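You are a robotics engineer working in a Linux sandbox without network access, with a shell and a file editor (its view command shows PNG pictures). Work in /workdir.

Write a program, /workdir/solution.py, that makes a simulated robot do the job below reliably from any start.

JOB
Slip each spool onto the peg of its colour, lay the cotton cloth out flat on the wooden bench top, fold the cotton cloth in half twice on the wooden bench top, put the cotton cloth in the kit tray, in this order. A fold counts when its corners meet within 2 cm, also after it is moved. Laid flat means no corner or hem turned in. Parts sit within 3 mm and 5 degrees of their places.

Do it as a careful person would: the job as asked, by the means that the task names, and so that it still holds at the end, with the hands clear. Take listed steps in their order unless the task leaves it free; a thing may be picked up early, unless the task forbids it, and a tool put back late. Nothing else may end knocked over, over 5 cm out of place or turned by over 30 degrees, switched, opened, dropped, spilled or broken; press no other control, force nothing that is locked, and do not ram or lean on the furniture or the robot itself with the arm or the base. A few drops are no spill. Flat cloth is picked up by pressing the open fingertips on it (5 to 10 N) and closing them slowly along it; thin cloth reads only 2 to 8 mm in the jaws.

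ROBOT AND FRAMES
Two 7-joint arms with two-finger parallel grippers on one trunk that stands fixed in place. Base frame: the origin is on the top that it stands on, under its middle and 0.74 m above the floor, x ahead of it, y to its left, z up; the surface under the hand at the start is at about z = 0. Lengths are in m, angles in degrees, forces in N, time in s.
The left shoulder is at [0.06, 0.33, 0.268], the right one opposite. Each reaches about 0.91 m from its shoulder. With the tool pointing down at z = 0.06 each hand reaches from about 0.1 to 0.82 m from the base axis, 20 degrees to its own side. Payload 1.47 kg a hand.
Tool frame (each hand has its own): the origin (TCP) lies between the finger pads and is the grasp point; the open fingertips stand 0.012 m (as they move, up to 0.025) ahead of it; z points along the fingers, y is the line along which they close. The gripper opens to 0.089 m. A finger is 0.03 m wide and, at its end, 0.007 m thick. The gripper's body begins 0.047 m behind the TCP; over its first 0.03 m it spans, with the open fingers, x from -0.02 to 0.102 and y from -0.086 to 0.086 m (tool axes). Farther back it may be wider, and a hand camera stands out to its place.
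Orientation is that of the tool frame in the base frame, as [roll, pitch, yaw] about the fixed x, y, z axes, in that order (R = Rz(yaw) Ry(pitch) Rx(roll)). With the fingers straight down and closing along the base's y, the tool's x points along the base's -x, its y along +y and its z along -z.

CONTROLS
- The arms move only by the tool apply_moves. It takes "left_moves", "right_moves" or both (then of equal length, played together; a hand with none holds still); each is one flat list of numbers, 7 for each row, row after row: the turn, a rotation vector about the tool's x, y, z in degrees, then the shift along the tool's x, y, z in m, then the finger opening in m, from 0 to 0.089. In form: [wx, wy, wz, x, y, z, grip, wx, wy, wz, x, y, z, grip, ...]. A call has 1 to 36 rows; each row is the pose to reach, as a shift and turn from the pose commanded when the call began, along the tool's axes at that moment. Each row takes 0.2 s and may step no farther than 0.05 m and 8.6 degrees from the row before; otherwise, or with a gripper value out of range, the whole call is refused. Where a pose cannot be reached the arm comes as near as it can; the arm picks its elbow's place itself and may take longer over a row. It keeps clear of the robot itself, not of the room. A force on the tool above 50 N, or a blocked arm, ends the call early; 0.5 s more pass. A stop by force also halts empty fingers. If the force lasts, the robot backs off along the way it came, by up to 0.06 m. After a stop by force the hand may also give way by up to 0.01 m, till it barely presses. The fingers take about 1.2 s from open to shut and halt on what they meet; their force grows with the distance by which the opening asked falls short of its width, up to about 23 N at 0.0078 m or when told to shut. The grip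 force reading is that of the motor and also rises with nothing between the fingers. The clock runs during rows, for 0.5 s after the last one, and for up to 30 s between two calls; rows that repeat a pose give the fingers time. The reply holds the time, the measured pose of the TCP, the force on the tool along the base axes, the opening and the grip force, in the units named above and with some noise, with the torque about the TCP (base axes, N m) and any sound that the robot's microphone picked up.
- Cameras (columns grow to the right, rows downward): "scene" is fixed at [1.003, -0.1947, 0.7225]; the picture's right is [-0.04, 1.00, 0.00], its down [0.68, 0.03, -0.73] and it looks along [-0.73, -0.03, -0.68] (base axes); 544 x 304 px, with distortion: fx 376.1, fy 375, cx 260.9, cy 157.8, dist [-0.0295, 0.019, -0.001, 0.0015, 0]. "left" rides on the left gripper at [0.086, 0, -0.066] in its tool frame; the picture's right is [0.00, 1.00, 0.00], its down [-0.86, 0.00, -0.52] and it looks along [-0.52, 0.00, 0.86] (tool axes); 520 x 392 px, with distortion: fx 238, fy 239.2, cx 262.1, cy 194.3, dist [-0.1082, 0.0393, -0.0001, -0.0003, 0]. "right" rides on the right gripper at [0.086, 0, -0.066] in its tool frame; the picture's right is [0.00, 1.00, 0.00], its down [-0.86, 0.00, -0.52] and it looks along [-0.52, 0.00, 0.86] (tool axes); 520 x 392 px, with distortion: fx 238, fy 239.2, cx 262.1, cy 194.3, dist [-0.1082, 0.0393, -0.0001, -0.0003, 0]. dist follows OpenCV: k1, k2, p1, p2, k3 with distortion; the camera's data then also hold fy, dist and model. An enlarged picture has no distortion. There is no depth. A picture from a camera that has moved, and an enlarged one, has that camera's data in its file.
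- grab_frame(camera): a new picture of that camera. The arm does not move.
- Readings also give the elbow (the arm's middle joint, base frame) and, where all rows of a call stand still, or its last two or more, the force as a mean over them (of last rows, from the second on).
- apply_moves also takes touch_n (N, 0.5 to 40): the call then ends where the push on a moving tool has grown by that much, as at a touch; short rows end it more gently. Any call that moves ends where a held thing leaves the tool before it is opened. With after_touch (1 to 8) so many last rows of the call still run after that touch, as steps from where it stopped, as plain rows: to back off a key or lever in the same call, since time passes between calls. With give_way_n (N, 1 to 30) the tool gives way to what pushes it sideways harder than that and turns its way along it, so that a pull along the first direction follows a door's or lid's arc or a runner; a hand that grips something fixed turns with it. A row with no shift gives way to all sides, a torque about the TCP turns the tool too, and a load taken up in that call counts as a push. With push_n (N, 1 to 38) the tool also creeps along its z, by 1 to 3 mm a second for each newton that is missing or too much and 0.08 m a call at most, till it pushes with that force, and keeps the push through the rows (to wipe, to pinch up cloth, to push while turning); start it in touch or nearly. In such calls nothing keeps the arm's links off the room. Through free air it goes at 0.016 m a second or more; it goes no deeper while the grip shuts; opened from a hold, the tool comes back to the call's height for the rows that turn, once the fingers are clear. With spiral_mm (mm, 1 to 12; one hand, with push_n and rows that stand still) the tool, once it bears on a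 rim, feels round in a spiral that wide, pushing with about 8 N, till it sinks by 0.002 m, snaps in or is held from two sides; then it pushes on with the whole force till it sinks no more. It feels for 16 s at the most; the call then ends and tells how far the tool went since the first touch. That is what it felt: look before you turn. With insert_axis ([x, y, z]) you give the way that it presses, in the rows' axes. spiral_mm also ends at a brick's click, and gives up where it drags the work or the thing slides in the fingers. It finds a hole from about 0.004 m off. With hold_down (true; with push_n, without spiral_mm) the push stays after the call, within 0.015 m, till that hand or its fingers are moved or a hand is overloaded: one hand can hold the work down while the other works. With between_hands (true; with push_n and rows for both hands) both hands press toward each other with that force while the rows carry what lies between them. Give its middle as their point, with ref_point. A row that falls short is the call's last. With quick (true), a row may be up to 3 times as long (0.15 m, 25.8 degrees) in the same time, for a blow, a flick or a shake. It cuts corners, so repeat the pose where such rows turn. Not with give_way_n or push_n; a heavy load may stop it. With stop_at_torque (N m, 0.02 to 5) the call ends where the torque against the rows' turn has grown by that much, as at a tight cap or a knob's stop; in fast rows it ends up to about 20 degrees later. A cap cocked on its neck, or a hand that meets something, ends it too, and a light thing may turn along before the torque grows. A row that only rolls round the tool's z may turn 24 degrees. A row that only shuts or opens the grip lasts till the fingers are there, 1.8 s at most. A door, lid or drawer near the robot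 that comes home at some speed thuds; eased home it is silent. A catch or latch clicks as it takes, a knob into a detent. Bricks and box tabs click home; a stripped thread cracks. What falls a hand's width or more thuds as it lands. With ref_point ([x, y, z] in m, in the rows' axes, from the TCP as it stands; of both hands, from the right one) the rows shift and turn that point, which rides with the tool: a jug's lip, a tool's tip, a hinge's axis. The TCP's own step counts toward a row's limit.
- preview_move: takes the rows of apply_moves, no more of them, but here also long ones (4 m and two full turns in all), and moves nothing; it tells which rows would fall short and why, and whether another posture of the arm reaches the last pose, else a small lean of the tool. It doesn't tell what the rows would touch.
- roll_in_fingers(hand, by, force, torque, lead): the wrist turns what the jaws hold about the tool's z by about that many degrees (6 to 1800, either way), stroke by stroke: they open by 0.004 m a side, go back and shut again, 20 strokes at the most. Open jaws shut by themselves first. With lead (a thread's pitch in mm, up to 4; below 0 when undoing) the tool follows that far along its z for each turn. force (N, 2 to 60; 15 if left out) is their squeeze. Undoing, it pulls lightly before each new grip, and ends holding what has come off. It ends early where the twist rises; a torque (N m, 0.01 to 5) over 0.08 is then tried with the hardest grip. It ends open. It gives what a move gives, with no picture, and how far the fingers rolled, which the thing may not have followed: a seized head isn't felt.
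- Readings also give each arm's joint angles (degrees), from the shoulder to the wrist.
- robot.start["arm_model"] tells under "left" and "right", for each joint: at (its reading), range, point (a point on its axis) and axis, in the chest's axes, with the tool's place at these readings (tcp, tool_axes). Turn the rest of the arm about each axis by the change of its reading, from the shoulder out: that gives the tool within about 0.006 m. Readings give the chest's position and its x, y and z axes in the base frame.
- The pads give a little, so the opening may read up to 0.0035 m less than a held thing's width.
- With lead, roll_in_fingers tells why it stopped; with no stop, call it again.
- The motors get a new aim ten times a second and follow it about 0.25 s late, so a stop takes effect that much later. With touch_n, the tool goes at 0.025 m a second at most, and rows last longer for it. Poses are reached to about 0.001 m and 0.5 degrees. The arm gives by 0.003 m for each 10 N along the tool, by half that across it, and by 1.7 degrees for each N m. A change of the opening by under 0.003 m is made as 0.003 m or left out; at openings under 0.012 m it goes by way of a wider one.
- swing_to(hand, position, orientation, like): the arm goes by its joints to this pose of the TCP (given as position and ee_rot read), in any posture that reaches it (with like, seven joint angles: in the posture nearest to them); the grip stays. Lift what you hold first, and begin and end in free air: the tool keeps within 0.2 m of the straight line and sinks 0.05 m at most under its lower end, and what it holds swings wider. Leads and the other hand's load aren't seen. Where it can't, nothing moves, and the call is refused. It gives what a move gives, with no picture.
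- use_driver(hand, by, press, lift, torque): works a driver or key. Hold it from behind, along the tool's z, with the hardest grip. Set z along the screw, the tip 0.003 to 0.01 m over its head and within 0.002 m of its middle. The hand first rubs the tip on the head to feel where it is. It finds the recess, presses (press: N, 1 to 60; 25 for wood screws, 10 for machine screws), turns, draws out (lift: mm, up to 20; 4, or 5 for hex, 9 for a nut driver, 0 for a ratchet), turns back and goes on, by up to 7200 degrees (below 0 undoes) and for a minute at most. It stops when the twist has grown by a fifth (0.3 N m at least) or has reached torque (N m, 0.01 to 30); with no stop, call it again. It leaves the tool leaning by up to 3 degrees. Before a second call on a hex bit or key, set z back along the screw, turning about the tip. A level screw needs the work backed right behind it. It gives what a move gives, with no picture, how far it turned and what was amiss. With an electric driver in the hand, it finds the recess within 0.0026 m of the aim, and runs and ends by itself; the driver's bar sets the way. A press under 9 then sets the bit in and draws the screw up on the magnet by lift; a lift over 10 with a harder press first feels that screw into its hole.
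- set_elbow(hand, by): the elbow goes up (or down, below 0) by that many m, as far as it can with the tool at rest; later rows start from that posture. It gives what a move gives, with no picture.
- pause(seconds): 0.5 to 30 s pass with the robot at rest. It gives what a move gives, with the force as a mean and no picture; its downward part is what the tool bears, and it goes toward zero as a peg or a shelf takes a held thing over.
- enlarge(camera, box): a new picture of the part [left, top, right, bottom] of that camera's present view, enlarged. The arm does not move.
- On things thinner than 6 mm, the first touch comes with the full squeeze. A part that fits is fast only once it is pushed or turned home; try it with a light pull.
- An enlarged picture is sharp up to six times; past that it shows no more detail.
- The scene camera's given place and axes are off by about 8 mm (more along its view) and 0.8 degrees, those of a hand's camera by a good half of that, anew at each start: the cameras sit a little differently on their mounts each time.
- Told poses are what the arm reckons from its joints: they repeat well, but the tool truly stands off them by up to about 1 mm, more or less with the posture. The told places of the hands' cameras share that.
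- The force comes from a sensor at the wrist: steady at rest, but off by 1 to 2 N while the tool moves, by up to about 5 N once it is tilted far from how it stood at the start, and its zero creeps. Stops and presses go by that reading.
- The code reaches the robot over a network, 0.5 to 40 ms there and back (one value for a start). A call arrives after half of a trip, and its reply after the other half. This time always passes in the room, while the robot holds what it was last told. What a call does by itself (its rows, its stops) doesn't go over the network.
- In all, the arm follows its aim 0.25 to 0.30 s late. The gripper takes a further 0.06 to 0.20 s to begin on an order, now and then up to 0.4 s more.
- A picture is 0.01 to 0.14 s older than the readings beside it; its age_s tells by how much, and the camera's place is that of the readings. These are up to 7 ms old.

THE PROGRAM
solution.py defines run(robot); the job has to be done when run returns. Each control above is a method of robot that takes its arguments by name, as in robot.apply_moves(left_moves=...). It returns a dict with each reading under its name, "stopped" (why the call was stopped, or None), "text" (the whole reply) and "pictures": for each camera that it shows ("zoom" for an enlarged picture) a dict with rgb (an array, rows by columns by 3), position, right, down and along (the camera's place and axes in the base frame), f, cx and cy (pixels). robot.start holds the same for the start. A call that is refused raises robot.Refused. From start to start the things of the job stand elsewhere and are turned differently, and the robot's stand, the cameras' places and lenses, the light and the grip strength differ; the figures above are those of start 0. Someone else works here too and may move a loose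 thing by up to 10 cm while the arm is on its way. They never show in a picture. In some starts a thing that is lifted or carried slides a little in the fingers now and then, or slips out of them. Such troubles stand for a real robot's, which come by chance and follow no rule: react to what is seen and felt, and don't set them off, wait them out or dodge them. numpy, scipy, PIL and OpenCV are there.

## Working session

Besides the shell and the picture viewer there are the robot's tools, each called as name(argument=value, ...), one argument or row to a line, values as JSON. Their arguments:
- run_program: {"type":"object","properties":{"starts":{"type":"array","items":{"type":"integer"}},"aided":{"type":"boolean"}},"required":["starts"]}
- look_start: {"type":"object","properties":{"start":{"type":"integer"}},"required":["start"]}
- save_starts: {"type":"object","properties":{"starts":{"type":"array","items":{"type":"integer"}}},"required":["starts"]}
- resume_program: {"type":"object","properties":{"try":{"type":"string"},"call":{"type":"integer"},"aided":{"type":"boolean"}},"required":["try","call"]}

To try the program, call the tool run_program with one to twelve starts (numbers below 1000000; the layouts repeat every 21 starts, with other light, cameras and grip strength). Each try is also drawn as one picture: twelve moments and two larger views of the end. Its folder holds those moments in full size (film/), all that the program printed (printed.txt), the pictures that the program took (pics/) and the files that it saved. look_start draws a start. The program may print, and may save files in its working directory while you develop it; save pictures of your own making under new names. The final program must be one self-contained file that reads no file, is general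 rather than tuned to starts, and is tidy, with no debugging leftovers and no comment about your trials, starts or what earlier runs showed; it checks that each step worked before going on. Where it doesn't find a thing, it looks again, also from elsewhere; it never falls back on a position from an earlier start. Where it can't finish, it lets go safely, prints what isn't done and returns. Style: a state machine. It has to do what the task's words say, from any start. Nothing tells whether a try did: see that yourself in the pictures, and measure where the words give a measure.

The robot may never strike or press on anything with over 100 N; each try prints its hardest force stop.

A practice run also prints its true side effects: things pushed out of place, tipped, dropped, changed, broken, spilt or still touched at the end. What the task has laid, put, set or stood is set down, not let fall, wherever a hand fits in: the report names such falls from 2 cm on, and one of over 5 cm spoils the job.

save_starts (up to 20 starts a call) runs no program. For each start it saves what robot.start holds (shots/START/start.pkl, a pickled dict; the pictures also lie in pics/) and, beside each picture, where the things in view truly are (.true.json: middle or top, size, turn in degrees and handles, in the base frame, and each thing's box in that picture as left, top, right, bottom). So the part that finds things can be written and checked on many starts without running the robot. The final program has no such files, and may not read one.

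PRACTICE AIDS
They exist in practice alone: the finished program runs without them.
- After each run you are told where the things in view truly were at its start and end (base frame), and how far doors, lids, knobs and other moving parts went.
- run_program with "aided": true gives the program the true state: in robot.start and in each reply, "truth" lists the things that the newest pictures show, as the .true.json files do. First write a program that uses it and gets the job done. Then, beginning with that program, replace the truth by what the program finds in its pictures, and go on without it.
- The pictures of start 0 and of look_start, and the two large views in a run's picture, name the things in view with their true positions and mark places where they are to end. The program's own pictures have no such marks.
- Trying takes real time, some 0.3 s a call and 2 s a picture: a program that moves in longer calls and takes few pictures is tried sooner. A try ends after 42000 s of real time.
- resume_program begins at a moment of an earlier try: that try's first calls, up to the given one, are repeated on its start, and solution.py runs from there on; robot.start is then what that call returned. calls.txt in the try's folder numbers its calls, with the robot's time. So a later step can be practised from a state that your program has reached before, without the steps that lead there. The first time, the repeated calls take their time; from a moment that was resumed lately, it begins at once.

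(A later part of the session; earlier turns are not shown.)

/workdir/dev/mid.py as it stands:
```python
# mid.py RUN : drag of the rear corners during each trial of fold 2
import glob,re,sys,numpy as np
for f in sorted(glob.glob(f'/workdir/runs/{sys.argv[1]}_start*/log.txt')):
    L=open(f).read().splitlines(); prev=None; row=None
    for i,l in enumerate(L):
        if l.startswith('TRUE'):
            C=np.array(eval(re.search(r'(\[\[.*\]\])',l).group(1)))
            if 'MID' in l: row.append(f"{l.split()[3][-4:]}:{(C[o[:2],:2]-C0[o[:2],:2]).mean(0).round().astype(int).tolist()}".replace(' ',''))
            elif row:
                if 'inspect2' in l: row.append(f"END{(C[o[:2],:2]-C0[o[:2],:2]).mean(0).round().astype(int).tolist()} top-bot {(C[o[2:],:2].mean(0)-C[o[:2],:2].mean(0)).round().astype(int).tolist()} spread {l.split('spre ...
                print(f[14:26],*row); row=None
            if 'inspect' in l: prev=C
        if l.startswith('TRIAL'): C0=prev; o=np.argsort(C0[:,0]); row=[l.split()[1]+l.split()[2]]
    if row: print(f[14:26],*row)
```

```bash
cd /workdir; python3 dev/comp.py 035,036,037 | cut -c1-190
```

```text
035_24 290 haul z [4, 22, 1, 2]    [355,354,353,354] [1,4,6,3] -> fold_once
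035_27 105 haul z [1, 14, 4, 1]    [354,355,353,345] [3,3,1,1] -> fold_once
035_27 121 fold_o  c0-c1 [-6, -5] z1,15 |16| c2-c3 [2, -3] z4,1 |5|    [354,178,355,174] [2,1,0,2] -> bring_out
035_27 128 bring_  c0-c1 [-6, -5] z1,15 |16| c2-c3 [3, -3] z0,-6 |7|    [352,177,349,173] [3,1,0,2] -> fold_twice
035_27 142 fold_t [[-5,0,1],[-1,2,2],[2,-2,2],[3,1,7]] |10|    [174,178,176,175] [2,1,1,2] -> turn_round
035_27 152 turn_r [[5,0,1],[1,-2,2],[-2,1,2],[-6,0,6]] |12|    [175,178,177,178] [2,1,3,1] -> bring_out
035_27 159 bring_ [[2,0,-11],[2,-3,1],[-1,1,1],[-4,0,6]] |18|    [174,181,173,177] [3,1,4,1] -> stow
035_27 175 stow [[-6,-1,12],[-1,0,12],[2,0,11],[4,2,11]] |10|    [167,185,153,175] [1,1,0,9] -> spread
035_27 259 haul z [1, 6, 1, 1]    [353,350,351,347] [5,5,1,2] -> fold_once
035_31 106 haul z [1, 1, 1, 10]    [350,353,352,348] [2,6,1,4] -> fold_once
035_31 122 fold_o  c0-c3 [-6, -5] z4,1 |8| c1-c2 [-8, -1] z5,4 |8|    [354,175,352,175] [2,1,1,1] -> bring_out
035_31 129 bring_  c0-c3 [-6, -4] z4,1 |8| c1-c2 [-8, -1] z5,-6 |14|    [351,174,356,174] [1,4,3,0] -> fold_twice
035_31 143 fold_t [[-3,-2,1],[4,0,3],[-3,1,3],[3,2,1]] |8|    [177,178,175,173] [2,2,1,2] -> turn_round
035_31 152 turn_r [[4,1,1],[-2,-1,3],[0,1,4],[-1,-3,1]] |7|    [173,174,176,178] [1,0,2,1] -> bring_out
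035_31 159 bring_ [[4,2,-7],[-1,-1,0],[1,2,0],[-5,-4,-11]] |14|    [173,174,174,178] [1,2,2,1] -> stow
035_31 173 stow [[-5,4,9],[-1,1,8],[-3,2,7],[7,-8,19]] |20|    [177,182,178,175] [2,3,1,2] -> finish
035_34 136 haul z [1, 1, 4, 11]    [354,356,355,347] [8,3,0,1] -> fold_once
035_34 152 fold_o  c0-c1 [-3, -2] z2,1 |4| c2-c3 [5, 3] z1,13 |13|    [356,177,351,176] [7,1,1,1] -> bring_out
035_34 159 bring_  c0-c1 [-3, -1] z2,1 |3| c2-c3 [-7, 4] z-15,12 |28|    [353,177,350,175] [3,5,2,1] -> fold_twice
035_34 173 fold_t [[-2,-5,2],[2,-3,1],[-1,8,6],[-1,0,3]] |14|    [180,180,177,175] [1,2,3,4] -> turn_round
035_34 182 turn_r [[3,4,2],[-1,3,1],[-2,-6,6],[1,0,3]] |12|    [177,174,178,179] [3,1,1,2] -> bring_out
035_34 189 bring_ [[1,5,-9],[-1,3,-9],[1,-6,5],[0,0,-8]] |18|    [174,174,180,180] [4,9,1,2] -> stow
035_34 199 stow [[2,2,9],[4,-1,10],[-2,-1,7],[-3,2,9]] |8|    [178,179,177,178] [1,2,0,1] -> finish
035_35 104 haul z [1, 1, 1, 1]    [351,354,352,349] [1,3,1,2] -> fold_once
035_35 120 fold_o  c0-c3 [-4, -2] z2,1 |5| c1-c2 [-5, 0] z3,1 |5|    [355,175,351,174] [3,0,2,1] -> bring_out
035_35 127 bring_  c0-c3 [-4, -3] z2,1 |5| c1-c2 [-3, 0] z2,-7 |9|    [352,176,355,174] [2,4,3,1] -> fold_twice
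035_35 141 fold_t [[0,-2,2],[1,0,3],[-3,3,3],[4,0,1]] |8|    [174,179,176,172] [2,2,2,1] -> turn_round
035_35 150 turn_r [[1,2,2],[0,-1,3],[-1,0,3],[-2,0,1]] |4|    [175,174,175,178] [2,1,2,2] -> bring_out
035_35 157 bring_ [[2,2,-6],[1,0,-3],[0,0,-3],[-1,0,-5]] |4|    [176,173,172,179] [1,1,2,2] -> stow
035_35 171 stow [[-2,0,8],[-2,-1,7],[0,0,7],[4,1,9]] |7|    [178,184,176,173] [2,3,2,3] -> finish
035_37 102 haul z [1, 1, 1, 1]    [355,350,352,354] [4,6,0,3] -> fold_once
035_37 118 fold_o  c0-c3 [-10, -4] z1,1 |11| c1-c2 [-3, -5] z2,1 |6|    [354,176,354,176] [2,1,2,2] -> bring_out
035_37 125 bring_  c0-c3 [-10, -5] z1,1 |11| c1-c2 [-2, -6] z1,-6 |9|    [355,176,356,175] [1,2,2,2] -> fold_twice
035_37 139 fold_t [[-3,-4,1],[0,-1,2],[-3,4,4],[6,1,1]] |10|    [175,180,176,174] [1,2,2,1] -> turn_round
035_37 148 turn_r [[4,3,1],[0,0,2],[1,-4,3],[-6,-1,1]] |11|    [175,176,177,177] [1,0,0,1] -> bring_out
035_37 155 bring_ [[4,4,0],[1,1,1],[2,-3,2],[-5,-1,0]] |10|    [173,175,177,178] [1,0,1,1] -> stow
035_37 169 stow [[-3,5,10],[-3,1,9],[5,-4,8],[2,-2,11]] |12|    [164,187,158,176] [4,3,1,6] -> spread
035_39 151 haul z [1, 4, 1, 1]    [354,354,359,353] [1,4,3,3] -> fold_once
035_39 163 fold_o  c2-c3 [-3, 0] z1,2 |3| c0-c1 [5, 1] z2,1 |5|    [360,177,354,178] [4,3,1,6] -> bring_out
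035_39 170 bring_  c2-c3 [-3, 1] z1,2 |3| c0-c1 [5, 2] z-1,-1 |5|    [360,177,355,178] [5,3,0,5] -> fold_twice
035_39 184 fold_t [[2,-4,2],[4,-1,6],[-5,2,1],[-2,2,2]] |11|    [178,177,177,180] [1,2,1,7] -> turn_round
035_39 193 turn_r [[-2,3,2],[-6,1,7],[6,-2,1],[3,-2,2]] |14|    [174,181,179,178] [1,7,1,2] -> bring_out
035_39 200 bring_ [[-1,4,1],[-6,2,7],[4,-2,-9],[3,-2,-1]] |19|    [173,182,175,177] [3,5,1,2] -> stow
035_39 214 stow [[2,4,8],[4,3,7],[-2,-7,9],[-5,-1,8]] |12|    [178,183,181,174] [2,3,4,4] -> finish
035_40 104 haul z [1, 4, 1, 1]    [352,354,353,350] [2,6,0,4] -> fold_once
035_40 116 fold_o  c0-c3 [-9, -5] z3,2 |10| c1-c2 [-10, -2] z6,1 |11|    [359,175,348,177] [4,1,1,2] -> bring_out
035_40 123 bring_  c0-c3 [-8, -5] z3,2 |9| c1-c2 [-9, -2] z6,-7 |16|    [352,176,356,174] [2,4,2,1] -> fold_twice
035_40 137 fold_t [[-4,-3,2],[1,0,3],[-4,2,3],[5,2,1]] |10|    [176,179,175,176] [1,2,3,1] -> turn_round
035_40 146 turn_r [[4,2,2],[-1,0,3],[2,-1,3],[-4,-2,1]] |9|    [174,176,176,179] [2,0,1,1] -> bring_out
035_40 153 bring_ [[5,3,0],[-1,0,2],[2,0,2],[-4,-1,0]] |10|    [173,177,177,179] [2,1,1,1] -> stow
035_40 167 stow [[-2,1,9],[0,0,8],[-3,1,7],[7,0,9]] |10|    [179,182,180,179] [2,2,4,3] -> finish
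035_62 115 haul z [1, 10, 1, 1]    [355,354,352,348] [4,4,0,0] -> fold_once
035_62 131 fold_o  c0-c3 [-10, -2] z1,1 |10| c1-c2 [-10, -2] z11,4 |12|    [362,175,350,175] [4,2,1,1] -> bring_out
035_62 138 bring_  c0-c3 [-10, -3] z1,1 |10| c1-c2 [-11, -2] z11,-5 |20|    [352,175,355,174] [1,4,2,0] -> fold_twice
035_62 152 fold_t [[1,-3,1],[-3,0,2],[-11,5,2],[11,0,1]] |23|    [181,181,176,175] [1,2,1,7] -> turn_round
035_62 161 turn_r [[-1,3,1],[2,0,2],[9,-4,2],[-11,1,1]] |21|    [175,175,181,181] [2,6,2,2] -> bring_out
035_62 168 bring_ [[-1,3,1],[2,0,2],[9,-4,2],[-11,1,1]] |21|    [176,175,181,181] [2,5,1,2] -> stow
035_62 182 stow [[4,0,8],[-4,1,8],[-9,-1,7],[9,-1,10]] |18|    [177,183,177,175] [2,1,1,1] -> finish
036_42 181 haul z [1, 1, 1, 1]    [354,351,356,353] [7,5,1,3] -> fold_once
036_42 197 fold_o  c2-c3 [-6, -2] z2,1 |6| c0-c1 [0, 6] z1,1 |6|    [356,176,353,176] [6,8,1,3] -> bring_out
036_42 204 bring_  c2-c3 [-6, -2] z2,1 |6| c0-c1 [1, 5] z-8,-8 |5|    [351,177,355,175] [7,9,1,2] -> fold_twice
036_42 223 fold_t  c2-c3 [-7, -1] z2,1 |7| c0-c1 [2, 7] z-7,-9 |8|    [350,177,352,176] [7,5,2,2] -> fold_twice
036_42 237 fold_t [[1,8,4],[6,1,12],[-6,-5,1],[0,-3,1]] |17|    [178,177,175,176] [4,1,1,3] -> turn_round
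036_42 247 turn_r [[-4,-3,4],[-5,-2,12],[8,2,2],[2,1,1]] |17|    [175,177,178,176] [1,3,3,1] -> bring_out
036_42 254 bring_ [[-3,-2,5],[-1,-3,9],[5,5,-8],[0,2,-6]] |20|    [173,177,174,178] [3,4,4,1] -> stow
036_42 270 stow [[3,-2,7],[-3,2,7],[-1,1,10],[0,-1,11]] |7|    [176,183,180,177] [3,5,5,0] -> finish
036_43 141 haul z [1, 2, 2, 1]    [352,355,355,347] [5,5,3,1] -> fold_once
036_43 157 fold_o  c2-c3 [-6, -2] z1,2 |6| c0-c1 [7, -4] z1,1 |8|    [358,176,354,176] [0,3,1,6] -> bring_out
036_43 164 bring_  c2-c3 [-6, -2] z1,2 |6| c0-c1 [7, -3] z-1,-1 |8|    [356,175,353,176] [0,3,0,7] -> fold_twice
036_43 179 fold_t [[-2,-3,3],[3,1,4],[-2,1,1],[1,3,2]] |7|    [176,177,176,173] [2,3,2,1] -> turn_round
036_43 188 turn_r [[2,3,3],[-3,1,4],[3,-1,1],[-1,-2,2]] |7|    [177,175,177,177] [2,2,2,2] -> bring_out
036_43 195 bring_ [[3,4,-3],[-1,1,2],[-2,-1,-13],[0,-2,-3]] |15|    [174,175,174,177] [4,2,2,2] -> stow
036_43 209 stow [[-2,3,7],[0,8,7],[2,-8,11],[1,-2,10]] |17|    [162,182,183,183] [2,3,5,3] -> finish
036_49 99 haul z [1, 1, 1, 1]    [353,352,352,347] [5,3,0,2] -> fold_once
036_49 115 fold_o  c0-c3 [-9, -2] z1,1 |9| c1-c2 [-9, -2] z2,1 |9|    [360,176,348,174] [6,1,1,1] -> bring_out
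036_49 122 bring_  c0-c3 [-9, -2] z1,1 |9| c1-c2 [-5, -1] z2,-11 |14|    [351,175,355,173] [2,6,1,0] -> fold_twice
036_49 136 fold_t [[-5,-1,2],[5,-2,3],[-3,3,8],[4,1,1]] |11|    [173,180,178,173] [2,3,2,1] -> turn_round
036_49 145 turn_r [[8,-1,2],[-3,2,3],[-2,-1,9],[-2,-1,1]] |12|    [173,175,178,178] [1,1,2,2] -> bring_out
036_49 152 bring_ [[7,0,-3],[-3,1,3],[-2,-1,10],[-2,-2,-2]] |16|    [173,175,175,179] [2,3,2,2] -> stow
036_49 166 stow [[-5,3,8],[1,-1,8],[1,0,7],[3,-4,9]] |11|    [174,182,181,177] [1,4,3,1] -> finish
036_50 101 haul z [1, 1, 1, 1]    [350,353,350,342] [3,7,2,2] -> fold_once
036_50 113 fold_o  c0-c3 [-10, -4] z5,3 |11| c1-c2 [-7, -1] z3,1 |7|    [355,176,348,173] [5,1,1,1] -> bring_out
036_50 120 bring_  c0-c3 [-9, -5] z5,3 |10| c1-c2 [-5, -1] z2,-7 |10|    [349,175,353,173] [2,5,2,0] -> fold_twice
036_50 134 fold_t [[-4,-2,2],[4,-2,3],[-4,1,3],[5,3,1]] |10|    [176,179,176,170] [3,3,1,1] -> turn_round
036_50 143 turn_r [[5,0,2],[-2,2,3],[0,1,3],[-4,-3,1]] |10|    [173,174,174,178] [1,1,1,2] -> bring_out
036_50 150 bring_ [[5,0,-4],[-2,1,2],[1,1,3],[-4,-4,-2]] |10|    [173,174,172,178] [2,0,1,2] -> stow
036_50 164 stow [[-1,4,9],[0,0,8],[-1,2,7],[1,-4,10]] |8|    [175,183,178,174] [2,3,1,2] -> finish
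036_51 184 haul z [1, 1, 1, 6]    [355,351,355,354] [3,3,2,0] -> fold_once
036_51 200 fold_o  c2-c3 [-5, -2] z1,1 |5| c0-c1 [-1, 3] z1,2 |3|    [357,174,352,175] [2,0,1,4] -> bring_out
036_51 207 bring_  c2-c3 [-5, -3] z1,1 |6| c0-c1 [-3, 3] z-11,-5 |7|    [352,176,345,175] [2,2,2,3] -> fold_twice
036_51 224 fold_t [[-23,126,10],[9,151,7],[4,-142,1],[9,-136,1]] |293|    area 0.274 cut 0 None -> spread
036_54 117 haul z [1, 9, 1, 1]    [354,355,354,349] [2,5,1,3] -> fold_once
036_54 129 fold_o  c0-c3 [-5, -4] z2,1 |6| c1-c2 [-7, 2] z10,1 |12|    [357,176,352,176] [4,0,1,1] -> bring_out
036_54 136 bring_  c0-c3 [-5, -4] z2,1 |6| c1-c2 [-5, 1] z10,-8 |19|    [352,175,356,175] [4,5,2,0] -> fold_twice
036_54 150 fold_t [[-2,-3,1],[1,-1,3],[-4,1,4],[3,1,1]] |8|    [178,181,178,174] [2,3,1,2] -> turn_round
036_54 159 turn_r [[3,2,1],[-1,1,3],[2,-1,4],[-3,-2,1]] |7|    [176,174,178,179] [1,1,2,1] -> bring_out
036_54 166 bring_ [[2,2,-4],[-1,0,-2],[3,-1,0],[-3,-2,-3]] |7|    [176,174,177,180] [1,2,2,1] -> stow
036_54 180 stow [[-1,1,9],[-2,1,8],[-2,2,7],[4,-3,10]] |8|    [178,184,176,174] [2,3,1,0] -> finish
037_64 134 haul z [1, 8, 1, 1]    [354,353,353,349] [3,6,1,1] -> fold_once
037_64 146 fold_o  c0-c3 [-12, -11] z17,9 |18| c1-c2 [-9, -1] z10,1 |13|    [358,176,351,176] [3,2,1,0] -> bring_out
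037_64 153 bring_  c0-c3 [-11, -11] z17,9 |17| c1-c2 [-7, 0] z10,-8 |19|    [353,176,353,174] [2,5,1,1] -> fold_twice
037_64 168 fold_t [[-2,-5,1],[-3,-4,1],[-8,-2,2],[14,11,2]] |26|    [174,179,171,173] [3,1,2,2] -> turn_round
037_64 177 turn_r [[4,4,1],[4,3,2],[6,3,2],[-13,-11,2]] |24|    [177,174,177,179] [1,0,2,2] -> bring_out
037_64 184 bring_ [[4,5,-5],[4,4,-4],[6,4,-4],[-12,-11,0]] |24|    [177,173,172,179] [3,1,2,2] -> stow
037_64 198 stow [[-5,4,9],[-4,5,8],[-4,7,7],[11,-14,10]] |26|    [180,181,176,177] [3,2,2,3] -> finish
037_65 135 haul z [1, 4, 1, 1]    [355,352,355,350] [5,3,2,2] -> fold_once
037_65 151 fold_o  c0-c3 [-3, -2] z4,3 |4| c1-c2 [-6, -1] z7,5 |6|    [359,175,347,177] [5,2,1,4] -> bring_out
037_65 158 bring_  c0-c3 [-4, -1] z4,3 |4| c1-c2 [-5, -1] z6,-4 |11|    [355,175,353,175] [3,1,2,2] -> fold_twice
037_65 172 fold_t [[1,-3,2],[0,0,2],[-6,3,2],[5,-1,1]] |12|    [177,180,178,173] [1,2,1,5] -> turn_round
037_65 181 turn_r [[0,2,2],[1,0,2],[4,-2,2],[-3,1,1]] |8|    [178,173,178,181] [1,3,2,2] -> bring_out
037_65 188 bring_ [[-1,2,0],[1,0,1],[4,-2,1],[-4,1,0]] |9|    [179,173,178,181] [0,3,2,2] -> stow
037_65 202 stow [[1,0,9],[-2,0,8],[-3,0,7],[5,0,10]] |9|    [175,183,179,176] [1,2,2,1] -> finish
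037_66 250 haul z [1, 11, 1, 1]    [355,351,352,355] [5,6,3,3] -> fold_once
037_66 262 fold_o  c0-c3 [-7, 8] z1,1 |11| c1-c2 [-10, 0] z1,7 |12|    [364,177,353,174] [4,2,1,9] -> bring_out
037_66 269 bring_  c0-c3 [-7, 8] z1,1 |11| c1-c2 [-10, 1] z-3,6 |13|    [363,176,356,173] [3,3,0,8] -> fold_twice
037_66 283 fold_t [[-3,3,1],[4,2,9],[-6,2,1],[4,-5,1]] |13|    [176,178,175,174] [1,3,1,5] -> turn_round
037_66 292 turn_r [[5,-3,1],[-11,1,9],[8,-2,1],[-1,5,1]] |21|    [174,176,179,176] [2,5,2,1] -> bring_out
037_66 299 bring_ [[4,-3,-7],[-10,0,9],[8,-2,0],[-1,4,0]] |21|    [172,176,178,177] [0,5,1,2] -> stow
037_67 126 haul z [1, 1, 4, 15]    [357,355,358,349] [6,5,0,1] -> fold_once
037_67 138 fold_o  c0-c1 [-4, 1] z1,1 |4| c2-c3 [9, -3] z1,16 |18|    [355,168,352,179] [6,8,1,5] -> bring_out
037_67 145 bring_  c0-c1 [-4, 0] z2,1 |4| c2-c3 [6, -2] z-8,16 |25|    [353,171,349,178] [6,8,1,4] -> fold_twice
037_67 159 fold_t [[2,-3,2],[5,-3,1],[-7,3,7],[-1,2,1]] |15|    [177,179,179,177] [0,2,6,5] -> turn_round
037_67 168 turn_r [[-1,2,2],[-4,3,1],[3,-1,7],[1,-3,1]] |10|    [179,177,177,178] [7,1,1,1] -> bring_out
037_67 175 bring_ [[-1,2,-7],[-4,2,-7],[5,-1,-3],[1,-4,-8]] |10|    [179,177,173,178] [9,2,1,1] -> stow
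037_67 189 stow [[3,2,12],[7,2,12],[-4,0,7],[-4,-2,13]] |12|    [174,182,176,180] [3,1,4,2] -> finish
037_68 161 haul z [1, 5, 1, 3]    [357,352,355,346] [2,4,1,2] -> fold_once
037_68 177 fold_o  c2-c3 [1, -10] z3,6 |10| c0-c1 [-1, 0] z2,1 |1|    [356,177,353,175] [4,1,15,4] -> spread
037_68 227 haul z [1, 1, 1, 1]    [357,353,356,353] [5,5,1,2] -> fold_once
037_68 239 fold_o  c2-c3 [-4, 1] z1,1 |4| c0-c1 [8, -2] z1,1 |8|    [360,178,356,173] [3,3,15,5] -> spread
037_72 119 haul z [1, 1, 1, 10]    [353,355,356,348] [5,2,1,0] -> fold_once
037_72 135 fold_o  c0-c1 [-9, 1] z1,1 |9| c2-c3 [13, 6] z1,12 |18|    [361,176,352,177] [6,1,0,3] -> bring_out
037_72 142 bring_  c0-c1 [-8, 1] z1,1 |8| c2-c3 [11, 6] z-8,11 |23|    [353,177,354,175] [2,1,1,2] -> fold_twice
037_72 156 fold_t [[3,-2,1],[11,-3,1],[-11,4,7],[-4,1,1]] |24|    [178,176,181,173] [1,0,1,5] -> turn_round
037_72 165 turn_r [[-3,2,1],[-10,4,1],[7,-4,6],[5,-2,1]] |19|    [178,172,177,176] [1,3,0,0] -> bring_out
037_72 172 bring_ [[-2,2,1],[-10,3,1],[8,-3,5],[5,-2,-2]] |19|    [179,172,176,175] [1,4,1,1] -> stow
037_72 186 stow [[4,2,9],[10,4,9],[-9,-5,7],[-6,-3,8]] |21|    [178,170,183,176] [2,3,1,3] -> finish
037_73 135 haul z [1, 1, 1, 13]    [352,351,353,351] [3,4,0,3] -> fold_once
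037_73 151 fold_o  c0-c3 [-7, -3] z4,1 |8| c1-c2 [-9, -1] z6,1 |10|    [359,175,352,176] [2,1,2,0] -> bring_out
037_73 158 bring_  c0-c3 [-7, -4] z4,1 |9| c1-c2 [-9, -1] z6,1 |10|    [359,176,357,174] [2,2,2,1] -> bring_out
037_73 165 bring_  c0-c3 [-7, -3] z4,1 |8| c1-c2 [-6, -1] z5,-8 |14|    [352,175,356,174] [1,5,2,0] -> fold_twice
037_73 179 fold_t [[-1,-3,1],[3,-1,2],[-6,2,4],[6,0,1]] |13|    [174,180,174,174] [1,2,1,4] -> turn_round
037_73 188 turn_r [[5,0,1],[0,-1,3],[-1,2,3],[-2,-2,1]] |7|    [175,177,178,177] [1,2,2,1] -> bring_out
037_73 195 bring_ [[5,1,-3],[1,-1,1],[0,2,1],[-4,-4,-9]] |12|    [176,177,175,178] [2,1,2,2] -> stow
037_73 209 stow [[-2,2,9],[0,0,8],[-1,3,7],[3,-5,16]] |13|    [176,182,175,176] [2,2,1,1] -> finish
037_75 109 haul z [1, 9, 1, 1]    [353,355,352,350] [4,7,1,2] -> fold_once
037_75 121 fold_o  c0-c3 [-11, -2] z1,1 |11| c1-c2 [-8, -3] z10,1 |12|    [357,177,357,173] [6,2,14,1] -> bring_out
037_75 128 bring_  c0-c3 [-11, -2] z1,1 |11| c1-c2 [-5, -3] z9,-8 |18|    [355,175,355,175] [4,4,7,2] -> fold_twice
037_75 142 fold_t [[3,-3,2],[-5,-1,1],[-12,5,2],[13,-1,1]] |26|    [179,180,179,173] [0,2,0,7] -> turn_round
037_75 151 turn_r [[-2,2,2],[6,-1,1],[9,-5,3],[-12,2,1]] |22|    [178,174,179,180] [0,4,1,1] -> bring_out
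037_75 158 bring_ [[-2,3,1],[6,0,-1],[9,-3,2],[-12,1,1]] |21|    [178,174,179,180] [0,4,1,1] -> stow
037_75 172 stow [[4,2,29],[-6,0,30],[-9,1,14],[10,-2,30]] |25|    [161,180,170,181] [1,2,2,0] -> finish
037_78 171 haul z [1, 3, 1, 1]    [355,353,353,351] [5,2,1,2] -> fold_once
037_78 187 fold_o  c0-c3 [-7, -1] z2,1 |7| c1-c2 [-7, 0] z4,2 |7|    [361,176,353,175] [5,13,1,1] -> bring_out
037_78 195 bring_  c0-c3 [-8, -1] z2,1 |8| c1-c2 [-5, 1] z4,-4 |9|    [351,176,357,174] [3,15,2,0] -> haul
037_78 257 haul z [1, 3, 1, 1]    [353,352,352,352] [0,3,1,2] -> fold_once
037_78 273 fold_o  c0-c3 [-7, 0] z2,1 |7| c1-c2 [-6, -1] z4,1 |7|    [356,176,352,176] [3,1,1,2] -> bring_out
037_78 281 bring_  c0-c3 [-7, 0] z2,1 |7| c1-c2 [-4, 0] z2,-6 |9|    [351,176,355,175] [1,4,2,1] -> fold_twice
037_78 295 fold_t [[-1,-1,2],[-1,-1,3],[-5,2,3],[6,0,1]] |11|    [174,180,178,173] [1,2,1,1] -> turn_round
037_78 305 turn_r [[2,0,2],[1,1,3],[2,-1,3],[-5,1,1]] |8|    [179,174,178,179] [2,1,2,2] -> bring_out
037_78 312 bring_ [[1,0,-4],[1,0,-2],[3,0,-1],[-5,0,-3]] |8|    [179,173,175,180] [2,1,2,2] -> stow
037_78 328 stow [[2,1,8],[0,1,9],[1,0,10],[-1,0,7]] |4|    [172,175,174,184] [3,2,2,2] -> finish
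037_80 122 haul z [1, 1, 3, 1]    [353,353,354,347] [3,2,1,3] -> fold_once
037_80 138 fold_o  c0-c1 [-2, 0] z2,1 |2| c2-c3 [4, -3] z1,3 |5|    [355,176,350,177] [4,1,1,2] -> bring_out
037_80 145 bring_  c0-c1 [-1, 0] z2,1 |1| c2-c3 [0, -2] z-12,-1 |11|    [348,176,352,175] [4,6,2,1] -> fold_twice
037_80 159 fold_t [[0,0,2],[1,0,1],[-2,1,7],[2,0,3]] |7|    [178,179,180,173] [1,2,2,1] -> turn_round
037_80 168 turn_r [[1,0,1],[0,0,1],[2,0,8],[-2,0,3]] |7|    [181,174,178,180] [3,2,2,1] -> bring_out
037_80 175 bring_ [[0,0,-6],[-1,0,-6],[2,0,1],[-1,0,-1]] |8|    [179,171,176,177] [2,1,2,1] -> stow
037_80 190 stow [[1,1,8],[0,-2,9],[0,2,7],[-1,1,7]] |4|    [179,182,174,175] [2,2,0,2] -> finish
```

```bash
cd /workdir; python3 dev/stats.py 035 036 037 040 | grep F1; python3 dev/comp.py 040 91 92 93 94 96 97 101| cut -c1-190
```

```text
035 27 F1 idx RL,RR,FL,FR 0 1 3 2 d02-d13  10 RLFR-RRFL  10 z [1, 14, 1, 4] | top-bottom L [-357, -2, 0] R [-353, 6, 11]
035 31 F1 idx RL,RR,FL,FR 0 1 3 2 d02-d13  18 RLFR-RRFL  18 z [1, 1, 10, 1] | top-bottom L [-6, -5, 3] R [-8, -1, 1]
035 34 F1 idx RL,RR,FL,FR 0 3 1 2 d02-d13   7 RLFR-RRFL   7 z [1, 11, 1, 4] | top-bottom L [-3, -2, 1] R [-5, -3, 12]
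035 35 F1 idx RL,RR,FL,FR 0 1 3 2 d02-d13  10 RLFR-RRFL  10 z [1, 1, 1, 1] | top-bottom L [-4, -2, 1] R [-5, 0, 2]
035 37 F1 idx RL,RR,FL,FR 0 1 3 2 d02-d13   8 RLFR-RRFL   8 z [1, 1, 1, 1] | top-bottom L [-10, -4, 0] R [-3, -5, 1]
035 39 F1 idx RL,RR,FL,FR 3 0 2 1 d02-d13   3 RLFR-RRFL  -3 z [1, 1, 1, 4] | top-bottom L [3, 0, 1] R [5, 1, 1]
035 40 F1 idx RL,RR,FL,FR 0 1 3 2 d02-d13  16 RLFR-RRFL  16 z [1, 4, 1, 1] | top-bottom L [-9, -5, 1] R [-10, -2, 5]
035 62 F1 idx RL,RR,FL,FR 0 1 3 2 d02-d13  17 RLFR-RRFL  17 z [1, 10, 1, 1] | top-bottom L [-10, -2, 0] R [-10, -2, 7]
036 42 F1 idx RL,RR,FL,FR 2 1 3 0 d02-d13   1 RLFR-RRFL   1 z [1, 1, 1, 1] | top-bottom L [-6, -2, 1] R [0, -6, 0]
036 43 F1 idx RL,RR,FL,FR 3 0 2 1 d02-d13   9 RLFR-RRFL  -9 z [1, 1, 2, 2] | top-bottom L [6, 2, 1] R [7, -4, 0]
036 49 F1 idx RL,RR,FL,FR 0 1 3 2 d02-d13  13 RLFR-RRFL  13 z [1, 1, 1, 1] | top-bottom L [-9, -2, 0] R [-9, -2, 1]
036 50 F1 idx RL,RR,FL,FR 0 1 3 2 d02-d13  15 RLFR-RRFL  15 z [1, 1, 1, 1] | top-bottom L [-10, -4, 2] R [-7, -1, 2]
036 51 F1 idx RL,RR,FL,FR 2 1 3 0 d02-d13   6 RLFR-RRFL   6 z [1, 1, 6, 1] | top-bottom L [-5, -2, 0] R [1, -3, 1]
036 54 F1 idx RL,RR,FL,FR 0 1 3 2 d02-d13  13 RLFR-RRFL  13 z [1, 9, 1, 1] | top-bottom L [-5, -4, 1] R [-7, 2, 9]
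037 64 F1 idx RL,RR,FL,FR 0 1 3 2 d02-d13  16 RLFR-RRFL  16 z [1, 8, 1, 1] | top-bottom L [-12, -11, 8] R [-9, -1, 9]
037 65 F1 idx RL,RR,FL,FR 0 1 3 2 d02-d13   7 RLFR-RRFL   7 z [1, 4, 1, 1] | top-bottom L [-3, -2, 1] R [-6, -1, 2]
037 66 F1 idx RL,RR,FL,FR 3 2 0 1 d02-d13   8 RLFR-RRFL  -8 z [1, 1, 1, 11] | top-bottom L [7, -8, 0] R [10, 0, 6]
037 67 F1 idx RL,RR,FL,FR 0 3 1 2 d02-d13   5 RLFR-RRFL   5 z [1, 15, 1, 4] | top-bottom L [-4, 1, 0] R [-9, 3, 15]
037 68 F1 idx RL,RR,FL,FR 3 0 2 1 d02-d13  -8 RLFR-RRFL   8 z [3, 1, 1, 5] | top-bottom L [-1, 10, 3] R [-1, 0, 1]
037 68 F1 idx RL,RR,FL,FR 3 0 2 1 d02-d13   4 RLFR-RRFL  -4 z [1, 1, 1, 1] | top-bottom L [4, -1, 0] R [8, -2, 0]
037 72 F1 idx RL,RR,FL,FR 0 3 1 2 d02-d13  11 RLFR-RRFL  11 z [1, 10, 1, 1] | top-bottom L [-9, 1, 0] R [-13, -6, 11]
037 73 F1 idx RL,RR,FL,FR 0 1 3 2 d02-d13  22 RLFR-RRFL  22 z [1, 1, 13, 1] | top-bottom L [-7, -3, 3] R [-9, -1, 5]
037 75 F1 idx RL,RR,FL,FR 0 1 3 2 d02-d13  15 RLFR-RRFL  15 z [1, 9, 1, 1] | top-bottom L [-11, -2, 0] R [-8, -3, 9]
037 78 F1 idx RL,RR,FL,FR 0 1 3 2 d02-d13  10 RLFR-RRFL  10 z [1, 3, 1, 1] | top-bottom L [-7, -1, 1] R [-7, 0, 2]
037 78 F1 idx RL,RR,FL,FR 0 1 3 2 d02-d13  10 RLFR-RRFL  10 z [1, 3, 1, 1] | top-bottom L [-7, 0, 1] R [-6, -1, 3]
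037 80 F1 idx RL,RR,FL,FR 0 3 1 2 d02-d13   6 RLFR-RRFL   6 z [1, 1, 1, 3] | top-bottom L [-2, 0, 1] R [-4, 3, 2]
040 62 F1 idx RL,RR,FL,FR 0 1 3 2 d02-d13  18 RLFR-RRFL  18 z [1, 11, 1, 1] | top-bottom L [-11, -1, 0] R [-12, -2, 7]
040 85 F1 idx RL,RR,FL,FR 3 2 0 1 d02-d13  22 RLFR-RRFL -22 z [14, 1, 1, 1] | top-bottom L [18, 12, 14] R [9, -1, 0]
040 91 F1 idx RL,RR,FL,FR 3 2 0 1 d02-d13   5 RLFR-RRFL  -5 z [6, 1, 1, 1] | top-bottom L [8, 1, 6] R [5, 0, 1]
040 92 F1 idx RL,RR,FL,FR 0 1 3 2 d02-d13  19 RLFR-RRFL  19 z [1, 1, 1, 1] | top-bottom L [-11, -5, 1] R [-8, -2, 2]
040 93 F1 idx RL,RR,FL,FR 2 1 3 0 d02-d13   5 RLFR-RRFL   5 z [1, 1, 2, 1] | top-bottom L [-4, 0, 1] R [-2, -2, 0]
040 94 F1 idx RL,RR,FL,FR 0 1 3 2 d02-d13  20 RLFR-RRFL  20 z [1, 1, 10, 1] | top-bottom L [-8, -5, 3] R [-8, -1, 5]
040 96 F1 idx RL,RR,FL,FR 0 1 3 2 d02-d13   1 RLFR-RRFL   1 z [1, 7, 1, 1] | top-bottom L [-3, 5, 0] R [-6, -1, 5]
040 97 F1 idx RL,RR,FL,FR 0 3 1 2 d02-d13  11 RLFR-RRFL  11 z [1, 3, 1, 1] | top-bottom L [-6, -1, 0] R [-12, -4, 2]
040 98 F1 idx RL,RR,FL,FR 0 1 3 2 d02-d13  11 RLFR-RRFL  11 z [1, 1, 1, 1] | top-bottom L [-5, -4, 0] R [-7, 0, 1]
040 101 F1 idx RL,RR,FL,FR 0 3 1 2 d02-d13   8 RLFR-RRFL   8 z [1, 1, 1, 1] | top-bottom L [-1, 0, 1] R [-6, 3, 1]
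040 103 F1 idx RL,RR,FL,FR 3 2 0 1 d02-d13  17 RLFR-RRFL -17 z [1, 2, 1, 1] | top-bottom L [12, 2, 1] R [9, -2, 1]
40_101 119 haul z [1, 1, 1, 1]    [355,355,353,349] [3,4,2,7] -> fold_once
40_101 135 fold_o  c0-c1 [-1, 0] z5,4 |1| c2-c3 [6, -3] z1,2 |7|    [353,177,351,177] [5,1,1,2] -> bring_out
40_101 142 bring_  c0-c1 [-1, 1] z5,4 |2| c2-c3 [1, -2] z-12,-3 |9|    [352,178,351,174] [9,6,1,0] -> fold_twice
40_101 171 fold_t  c0-c1 [-1, 0] z5,4 |1| c2-c3 [0, 0] z-11,-4 |7|    [348,174,346,177] [4,4,3,1] -> fold_twice
40_101 200 fold_t  c0-c1 [-1, 0] z5,4 |1| c2-c3 [2, 1] z-7,-5 |3|    [347,175,343,177] [5,3,3,1] -> fold_twice
40_101 219 fold_t [[-1,-3,3],[0,-4,2],[0,4,7],[2,3,3]] |9|    [174,179,176,174] [1,2,2,1] -> turn_round
40_101 228 turn_r [[2,2,3],[1,3,2],[-3,-2,8],[-1,-4,3]] |9|    [176,174,176,178] [2,0,2,2] -> bring_out
40_101 235 bring_ [[2,3,-5],[1,2,-6],[-1,-1,3],[-1,-3,-3]] |10|    [172,173,172,178] [2,1,2,2] -> stow
40_101 250 stow [[0,3,11],[-1,-1,11],[2,1,7],[-1,-3,8]] |7|    [158,180,171,180] [2,3,5,5] -> finish
040_91 121 haul z [1, 1, 1, 6]    [351,356,354,349] [2,3,0,0] -> fold_once
040_91 137 fold_o  c0-c3 [-8, -1] z1,7 |10| c1-c2 [-5, 0] z1,2 |5|    [362,175,351,175] [4,2,1,4] -> bring_out
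040_91 144 bring_  c0-c3 [-9, -1] z1,8 |11| c1-c2 [-5, 0] z-1,-1 |5|    [360,174,356,174] [3,3,2,3] -> fold_twice
040_91 173 fold_t  c0-c3 [-8, -1] z1,7 |10| c1-c2 [-8, -1] z-5,-3 |8|    [355,173,352,174] [2,2,3,3] -> fold_twice
040_91 202 fold_t  c0-c3 [-8, -1] z1,8 |11| c1-c2 [-7, -1] z-7,-7 |7|    [352,173,350,176] [1,4,3,3] -> fold_twice
040_91 221 fold_t [[-4,-2,1],[1,2,4],[-1,0,2],[4,-2,2]] |8|    [172,180,177,174] [0,4,1,3] -> turn_round
040_91 230 turn_r [[6,1,1],[-6,-1,6],[3,-1,2],[-2,1,2]] |13|    [174,175,177,177] [1,2,2,3] -> bring_out
040_91 237 bring_ [[4,1,-8],[-5,0,6],[3,-1,2],[-2,1,1]] |17|    [172,174,173,177] [0,3,2,2] -> stow
040_91 253 stow [[-5,3,12],[5,-3,10],[-2,1,11],[2,-1,12]] |12|    [161,189,163,174] [2,5,0,1] -> finish
040_92 105 haul z [1, 1, 1, 1]    [354,352,352,348] [3,8,1,3] -> fold_once
040_92 121 fold_o  c0-c3 [-11, -5] z4,3 |12| c1-c2 [-8, -2] z3,1 |8|    [360,176,352,175] [4,1,1,0] -> bring_out
040_92 128 bring_  c0-c3 [-11, -5] z4,3 |12| c1-c2 [-6, -2] z2,-6 |10|    [354,175,354,173] [3,5,2,1] -> fold_twice
040_92 157 fold_t  c0-c3 [-11, -6] z5,3 |13| c1-c2 [-4, -3] z0,-7 |9|    [349,174,352,176] [0,4,2,0] -> fold_twice
040_92 186 fold_t  c0-c3 [-11, -5] z4,3 |12| c1-c2 [-4, -6] z-1,-7 |9|    [354,174,349,175] [2,4,2,0] -> fold_twice
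040_92 205 fold_t [[-4,-3,1],[1,-1,2],[-3,2,3],[6,2,1]] |11|    [177,179,174,172] [1,1,1,0] -> turn_round
040_92 214 turn_r [[5,2,1],[-1,-1,2],[0,0,3],[-6,-3,1]] |12|    [173,174,179,179] [0,0,1,1] -> bring_out
040_92 221 bring_ [[5,3,-3],[0,0,0],[1,1,1],[-5,-3,-1]] |12|    [173,173,176,180] [2,1,1,1] -> stow
040_92 235 stow [[-2,4,9],[3,0,9],[-3,2,7],[2,-7,11]] |12|    [156,185,169,175] [3,4,2,1] -> finish
040_93 131 haul z [1, 1, 1, 2]    [354,356,352,346] [4,5,1,3] -> fold_once
040_93 147 fold_o  c2-c3 [-4, 0] z2,1 |4| c0-c1 [2, 2] z1,1 |3|    [353,177,350,174] [5,1,1,4] -> bring_out
040_93 154 bring_  c2-c3 [-5, 0] z2,1 |5| c0-c1 [1, 2] z-8,-2 |6|    [350,176,351,172] [3,5,2,2] -> fold_twice
040_93 183 fold_t  c2-c3 [-5, 0] z2,1 |5| c0-c1 [-1, 3] z-8,-4 |5|    [347,174,349,174] [1,4,2,2] -> fold_twice
040_93 212 fold_t  c2-c3 [-5, 0] z2,1 |5| c0-c1 [1, 5] z-4,-3 |5|    [347,174,347,173] [1,3,2,2] -> fold_twice
040_93 231 fold_t [[2,3,3],[2,-3,2],[-4,0,2],[1,-1,1]] |7|    [173,179,174,172] [2,2,1,1] -> turn_round
040_93 240 turn_r [[-4,-3,3],[0,2,2],[5,-1,2],[0,0,1]] |9|    [175,173,175,179] [1,0,3,1] -> bring_out
040_93 247 bring_ [[-2,-3,1],[2,2,-1],[2,0,-12],[-4,0,-13]] |14|    [173,174,170,178] [2,1,2,1] -> stow
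040_93 261 stow [[6,5,11],[0,4,11],[-2,-1,10],[-2,-6,12]] |14|    [175,165,185,155] [3,3,1,4] -> finish
040_94 107 haul z [1, 1, 1, 10]    [352,353,354,348] [4,6,1,2] -> fold_once
040_94 123 fold_o  c0-c3 [-8, -5] z4,1 |10| c1-c2 [-8, -1] z7,2 |9|    [359,176,348,175] [3,0,1,0] -> bring_out
040_94 130 bring_  c0-c3 [-8, -5] z5,1 |10| c1-c2 [-6, -1] z7,-7 |15|    [352,175,354,173] [0,4,1,1] -> fold_twice
040_94 159 fold_t  c0-c3 [-7, -4] z5,1 |9| c1-c2 [-4, -3] z1,-10 |12|    [351,174,351,175] [0,3,2,0] -> fold_twice
040_94 188 fold_t  c0-c3 [-7, -5] z5,1 |9| c1-c2 [-3, -3] z-2,-11 |10|    [349,174,347,175] [2,6,2,1] -> fold_twice
040_94 207 fold_t [[-3,-2,2],[2,-1,3],[-2,1,3],[5,3,1]] |9|    [174,180,175,172] [2,3,2,1] -> turn_round
040_94 216 turn_r [[4,1,2],[-1,1,3],[0,0,3],[-3,-3,1]] |8|    [175,173,179,180] [1,0,2,2] -> bring_out
040_94 223 bring_ [[4,2,-3],[0,1,1],[1,1,2],[-4,-3,-7]] |11|    [174,173,176,180] [4,1,2,2] -> stow
040_94 237 stow [[-2,1,13],[0,0,12],[-1,3,7],[5,-6,24]] |20|    [156,185,160,175] [3,2,3,1] -> finish
040_96 135 haul z [1, 7, 1, 1]    [357,357,351,349] [3,8,4,0] -> fold_once
040_96 147 fold_o  c0-c3 [-3, 5] z1,1 |6| c1-c2 [-6, -1] z10,5 |8|    [359,177,356,173] [4,1,10,5] -> bring_out
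040_96 154 bring_  c0-c3 [-2, 6] z1,1 |6| c1-c2 [-4, -2] z7,-5 |13|    [354,177,358,173] [2,4,11,5] -> fold_twice
040_96 183 fold_t  c0-c3 [-3, 6] z1,1 |7| c1-c2 [-3, -4] z5,-5 |11|    [353,175,352,175] [2,3,11,5] -> fold_twice
040_96 212 fold_t  c0-c3 [-3, 6] z1,1 |7| c1-c2 [-3, -5] z4,-6 |12|    [353,175,352,175] [3,3,12,5] -> fold_twice
040_96 231 fold_t [[-1,3,1],[2,-3,2],[-2,4,4],[2,-3,1]] |9|    [176,181,177,172] [1,2,1,4] -> turn_round
040_96 240 turn_r [[2,-4,1],[-1,3,2],[0,-1,4],[-1,3,1]] |8|    [177,173,178,181] [1,4,1,1] -> bring_out
040_96 247 bring_ [[1,-4,-8],[-1,1,-6],[2,-1,-1],[-1,3,-8]] |9|    [178,174,174,182] [1,2,1,1] -> stow
040_96 261 stow [[-3,-5,9],[1,2,9],[1,2,7],[0,-1,9]] |8|    [164,180,156,179] [2,2,4,7] -> finish
040_97 121 haul z [1, 1, 1, 3]    [354,357,356,346] [4,4,0,2] -> fold_once
040_97 137 fold_o  c0-c1 [-6, -1] z1,1 |6| c2-c3 [12, 4] z1,3 |13|    [356,176,353,178] [8,13,1,1] -> bring_out
040_97 144 bring_  c0-c1 [-6, -1] z1,1 |6| c2-c3 [10, 4] z-8,3 |15|    [350,176,353,177] [6,11,2,0] -> fold_twice
040_97 173 fold_t  c0-c1 [-5, -1] z1,1 |5| c2-c3 [3, 3] z-10,2 |13|    [348,175,352,177] [1,14,2,2] -> fold_twice
040_97 202 fold_t  c0-c1 [-5, -1] z1,1 |5| c2-c3 [0, 3] z-10,1 |11|    [349,174,348,177] [1,11,1,1] -> fold_twice
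040_97 221 fold_t [[-2,-3,1],[1,-2,1],[-2,3,5],[3,1,3]] |7|    [176,182,177,174] [1,3,2,0] -> turn_round
040_97 230 turn_r [[2,3,1],[-2,2,1],[1,-3,5],[-3,-1,3]] |7|    [177,173,175,181] [1,1,1,3] -> bring_out
040_97 237 bring_ [[1,3,-7],[-2,2,-7],[3,-3,-1],[-2,-1,-3]] |9|    [178,173,174,182] [5,2,1,3] -> stow
040_97 247 stow [[-2,3,9],[1,1,11],[0,-2,7],[1,-2,8]] |6|    [160,182,158,178] [1,2,1,3] -> finish
```

```bash
cd /workdir; python3 dev/stats.py 035 036 037 | grep F2 | cut -c1-200; python3 dev/mid.py 040
```

```text
035 27       F2 drag [[0, 0], [-2, -3]] rear-seen [[-5, 0], [1, 5]] front [[591, -218, -6], [594, -221, 0]] land-seen [[3, 1], [2, -2]]
035 31       F2 drag [[0, 0], [0, 0]] rear-seen [[-2, -4], [4, 0]] front [[638, -145, 5], [646, -144, -6]] land-seen [[5, -2], [-2, -1]]
035 34       F2 drag [[-1, 0], [0, 1]] rear-seen [[-1, -1], [2, 0]] front [[635, -137, -15], [642, -141, 12]] land-seen [[-1, 12], [-1, 4]]
035 35       F2 drag [[7, -2], [7, -3]] rear-seen [[-4, -4], [0, -1]] front [[640, -145, 2], [643, -145, -7]] land-seen [[4, -4], [0, -1]]
035 37       F2 drag [[0, 0], [-1, 0]] rear-seen [[-2, -2], [8, 3]] front [[644, -147, 1], [646, -141, -6]] land-seen [[1, 1], [-2, 6]]
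035 39       F2 drag [[-4, 0], [-4, 1]] rear-seen [[-1, 1], [2, 0]] front [[639, -143, -1], [644, -141, -1]] land-seen [[4, -2], [2, -5]]
035 40       F2 drag [[-1, 0], [0, 0]] rear-seen [[-1, -7], [7, -2]] front [[638, -145, 6], [647, -143, -7]] land-seen [[3, -4], [-2, -2]]
035 62       F2 drag [[11, -4], [11, -4]] rear-seen [[-4, -1], [6, 2]] front [[633, -145, 11], [644, -143, -5]] land-seen [[3, -2], [-5, 3]]
036 42       F2 drag [[0, 0], [-1, 1]] rear-seen [[-3, 0], [4, 1]] front [[637, -361, -9], [639, -354, -7]] land-seen [[9, 6], [4, 13]]
036 43       F2 drag [[-3, -1], [-6, -1]] rear-seen [[0, 5], [6, 7]] front [[638, -144, -1], [645, -147, -1]] land-seen [[2, 4], [-3, 0]]
036 49       F2 drag [[-1, 0], [-1, 0]] rear-seen [[-1, -3], [8, -1]] front [[639, -205, 2], [644, -204, -11]] land-seen [[8, -4], [0, 1]]
036 50       F2 drag [[-1, -1], [-1, -1]] rear-seen [[-4, -4], [5, 1]] front [[641, -145, 2], [646, -144, -7]] land-seen [[3, -5], [-5, -2]]
036 51       F2 drag [[188, 252], [188, 255]] rear-seen [[0, -1], [5, 2]] front [[644, -141, -11], [647, -144, -5]] land-seen [[161, 519], [193, 544]]
036 54       F2 drag [[0, -1], [0, -1]] rear-seen [[-3, 1], [2, 5]] front [[637, -144, 10], [642, -145, -8]] land-seen [[0, 2], [-5, 4]]
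037 64       F2 drag [[-1, -3], [4, 2]] rear-seen [[4, 0], [15, 11]] front [[638, -146, 10], [645, -146, -8]] land-seen [[2, -2], [-3, 0]]
037 65       F2 drag [[4, -2], [4, -1]] rear-seen [[-1, 1], [3, 2]] front [[638, -146, 6], [643, -145, -4]] land-seen [[2, 2], [-4, 5]]
037 66       F2 drag [[0, 0], [0, 0]] rear-seen [[1, 3], [8, -5]] front [[632, -145, -3], [642, -146, 6]] land-seen [[8, 2], [-2, 2]]
037 67       F2 drag [[1, 0], [0, 0]] rear-seen [[-1, 4], [3, 4]] front [[639, -136, 16], [645, -138, -8]] land-seen [[-3, 9], [-9, 10]]
037 72       F2 drag [[14, -4], [14, -4]] rear-seen [[-3, -1], [5, -2]] front [[633, -146, 11], [644, -140, -8]] land-seen [[4, -2], [-3, 1]]
037 73       F2 drag [[0, 0], [0, 0]] rear-seen [[0, -4], [7, -1]] front [[637, -161, 5], [643, -160, -8]] land-seen [[4, -2], [-5, 1]]
037 75       F2 drag [[9, -2], [8, -2]] rear-seen [[-1, -1], [10, 1]] front [[638, -140, 9], [643, -137, -8]] land-seen [[0, -1], [-7, 5]]
037 78       F2 drag [[0, 0], [0, 1]] rear-seen [[-1, -3], [6, -3]] front [[592, -206, 2], [596, -206, -6]] land-seen [[-1, -3], [-5, 0]]
037 80       F2 drag [[0, 0], [0, 0]] rear-seen [[-2, 0], [-1, 0]] front [[641, -145, -12], [641, -143, -1]] land-seen [[-4, 1], [0, 0]]
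040_start101 1A lamp:[0,0] 0.35:[0,0] 0.56:[0,0] =0.7:[0,0] 0.82:[0,0] 0.94:[0,0] k=1:[0,0]
040_start101 2B lamp:[0,0] 0.35:[0,0] 0.56:[0,0] =0.7:[0,0] 0.82:[0,0] 0.94:[0,0] k=1:[0,0]
040_start101 3A lamp:[0,0] 0.82:[0,0] k=1:[0,0] END[-1, 0] top-bot [2, 7] spread  [5, 9]
040_start103 1A lamp:[1,0] 0.35:[1,0] 0.56:[1,0] =0.7:[1,0] 0.82:[1,0] 0.94:[1,0] k=1:[0,0]
040_start103 2B lamp:[4,0] 0.35:[4,0] 0.56:[4,0] =0.7:[4,0] 0.82:[4,0] 0.94:[4,0] k=1:[4,0]
040_start62/ 1B lamp:[1,0] 0.35:[0,0] 0.56:[0,0] =0.7:[0,0] 0.82:[0,0] 0.94:[0,0] k=1:[0,0]
040_start62/ 2A lamp:[4,-2] 0.35:[4,-2] 0.56:[4,-2] =0.7:[4,-2] 0.82:[4,-2] 0.94:[4,-2] k=1:[4,-2]
040_start85/ 1A lamp:[0,0] 0.35:[-4,0] 0.56:[-4,0] =0.7:[-4,0] 0.82:[-4,0] 0.94:[-4,0] k=1:[-6,0]
040_start85/ 2B lamp:[0,0] 0.35:[0,0] 0.56:[0,0] =0.7:[0,0] 0.82:[0,0] 0.94:[0,0] k=1:[-1,0]
040_start91/ 1A lamp:[0,0] 0.35:[-6,0] 0.56:[-6,0] =0.7:[-6,0] 0.82:[-6,0] 0.94:[-6,0] k=1:[-6,0]
040_start91/ 2B lamp:[0,0] 0.35:[0,0] 0.56:[1,0] =0.7:[1,0] 0.82:[1,0] 0.94:[1,0] k=1:[1,0]
040_start91/ 3A lamp:[0,0] 0.82:[-1,0] k=1:[-1,0] END[-1, 0] top-bot [0, 3] spread  [4, 8]
040_start92/ 1B lamp:[3,0] 0.35:[3,0] 0.56:[4,0] =0.7:[4,0] 0.82:[4,0] 0.94:[4,0] k=1:[3,0]
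040_start92/ 2A lamp:[0,0] 0.35:[0,0] 0.56:[0,0] =0.7:[0,0] 0.82:[0,0] 0.94:[0,0] k=1:[0,0]
040_start92/ 3B lamp:[0,0] 0.82:[0,0] k=1:[0,0] END[0, 0] top-bot [-2, 1] spread  [5, 11]
040_start93/ 1A lamp:[2,0] 0.35:[2,0] 0.56:[2,0] =0.7:[2,0] 0.82:[2,0] 0.94:[2,0] k=1:[1,-1]
040_start93/ 2B lamp:[0,0] 0.35:[0,0] 0.56:[0,0] =0.7:[0,0] 0.82:[0,0] 0.94:[0,0] k=1:[0,0]
040_start93/ 3A lamp:[0,0] 0.82:[0,0] k=1:[0,0] END[0, 0] top-bot [4, 0] spread  [5, 7]
040_start94/ 1B lamp:[2,0] 0.35:[2,0] 0.56:[2,0] =0.7:[2,0] 0.82:[2,0] 0.94:[2,0] k=1:[2,0]
040_start94/ 2A lamp:[0,0] 0.35:[0,0] 0.56:[0,0] =0.7:[0,0] 0.82:[0,0] 0.94:[0,0] k=1:[0,0]
040_start94/ 3B lamp:[0,0] 0.82:[0,0] k=1:[0,0] END[0, 0] top-bot [-1, 0] spread  [4, 9]
040_start96/ 1B lamp:[0,0] 0.35:[0,0] 0.56:[0,0] =0.7:[1,0] 0.82:[1,0] 0.94:[1,0] k=1:[0,0]
040_start96/ 2A lamp:[0,0] 0.35:[0,0] 0.56:[0,0] =0.7:[0,0] 0.82:[0,0] 0.94:[0,0] k=1:[-1,0]
040_start96/ 3B lamp:[0,0] 0.82:[0,0] k=1:[0,0] END[-6, 9] top-bot [0, 0] spread  [3, 9]
040_start97/ 1A lamp:[0,0] 0.35:[0,0] 0.56:[0,0] =0.7:[0,0] 0.82:[0,0] 0.94:[0,0] k=1:[0,0]
040_start97/ 2B lamp:[1,0] 0.35:[2,0] 0.56:[2,0] =0.7:[2,0] 0.82:[2,0] 0.94:[2,0] k=1:[2,0]
040_start97/ 3A lamp:[2,0] 0.82:[2,0] k=1:[1,0] END[1, 0] top-bot [1, 4] spread  [4, 7]
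040_start98/ 1B lamp:[2,1] 0.35:[1,1] 0.56:[1,1] =0.7:[1,1] 0.82:[1,1] 0.94:[1,1] k=1:[1,1]
```

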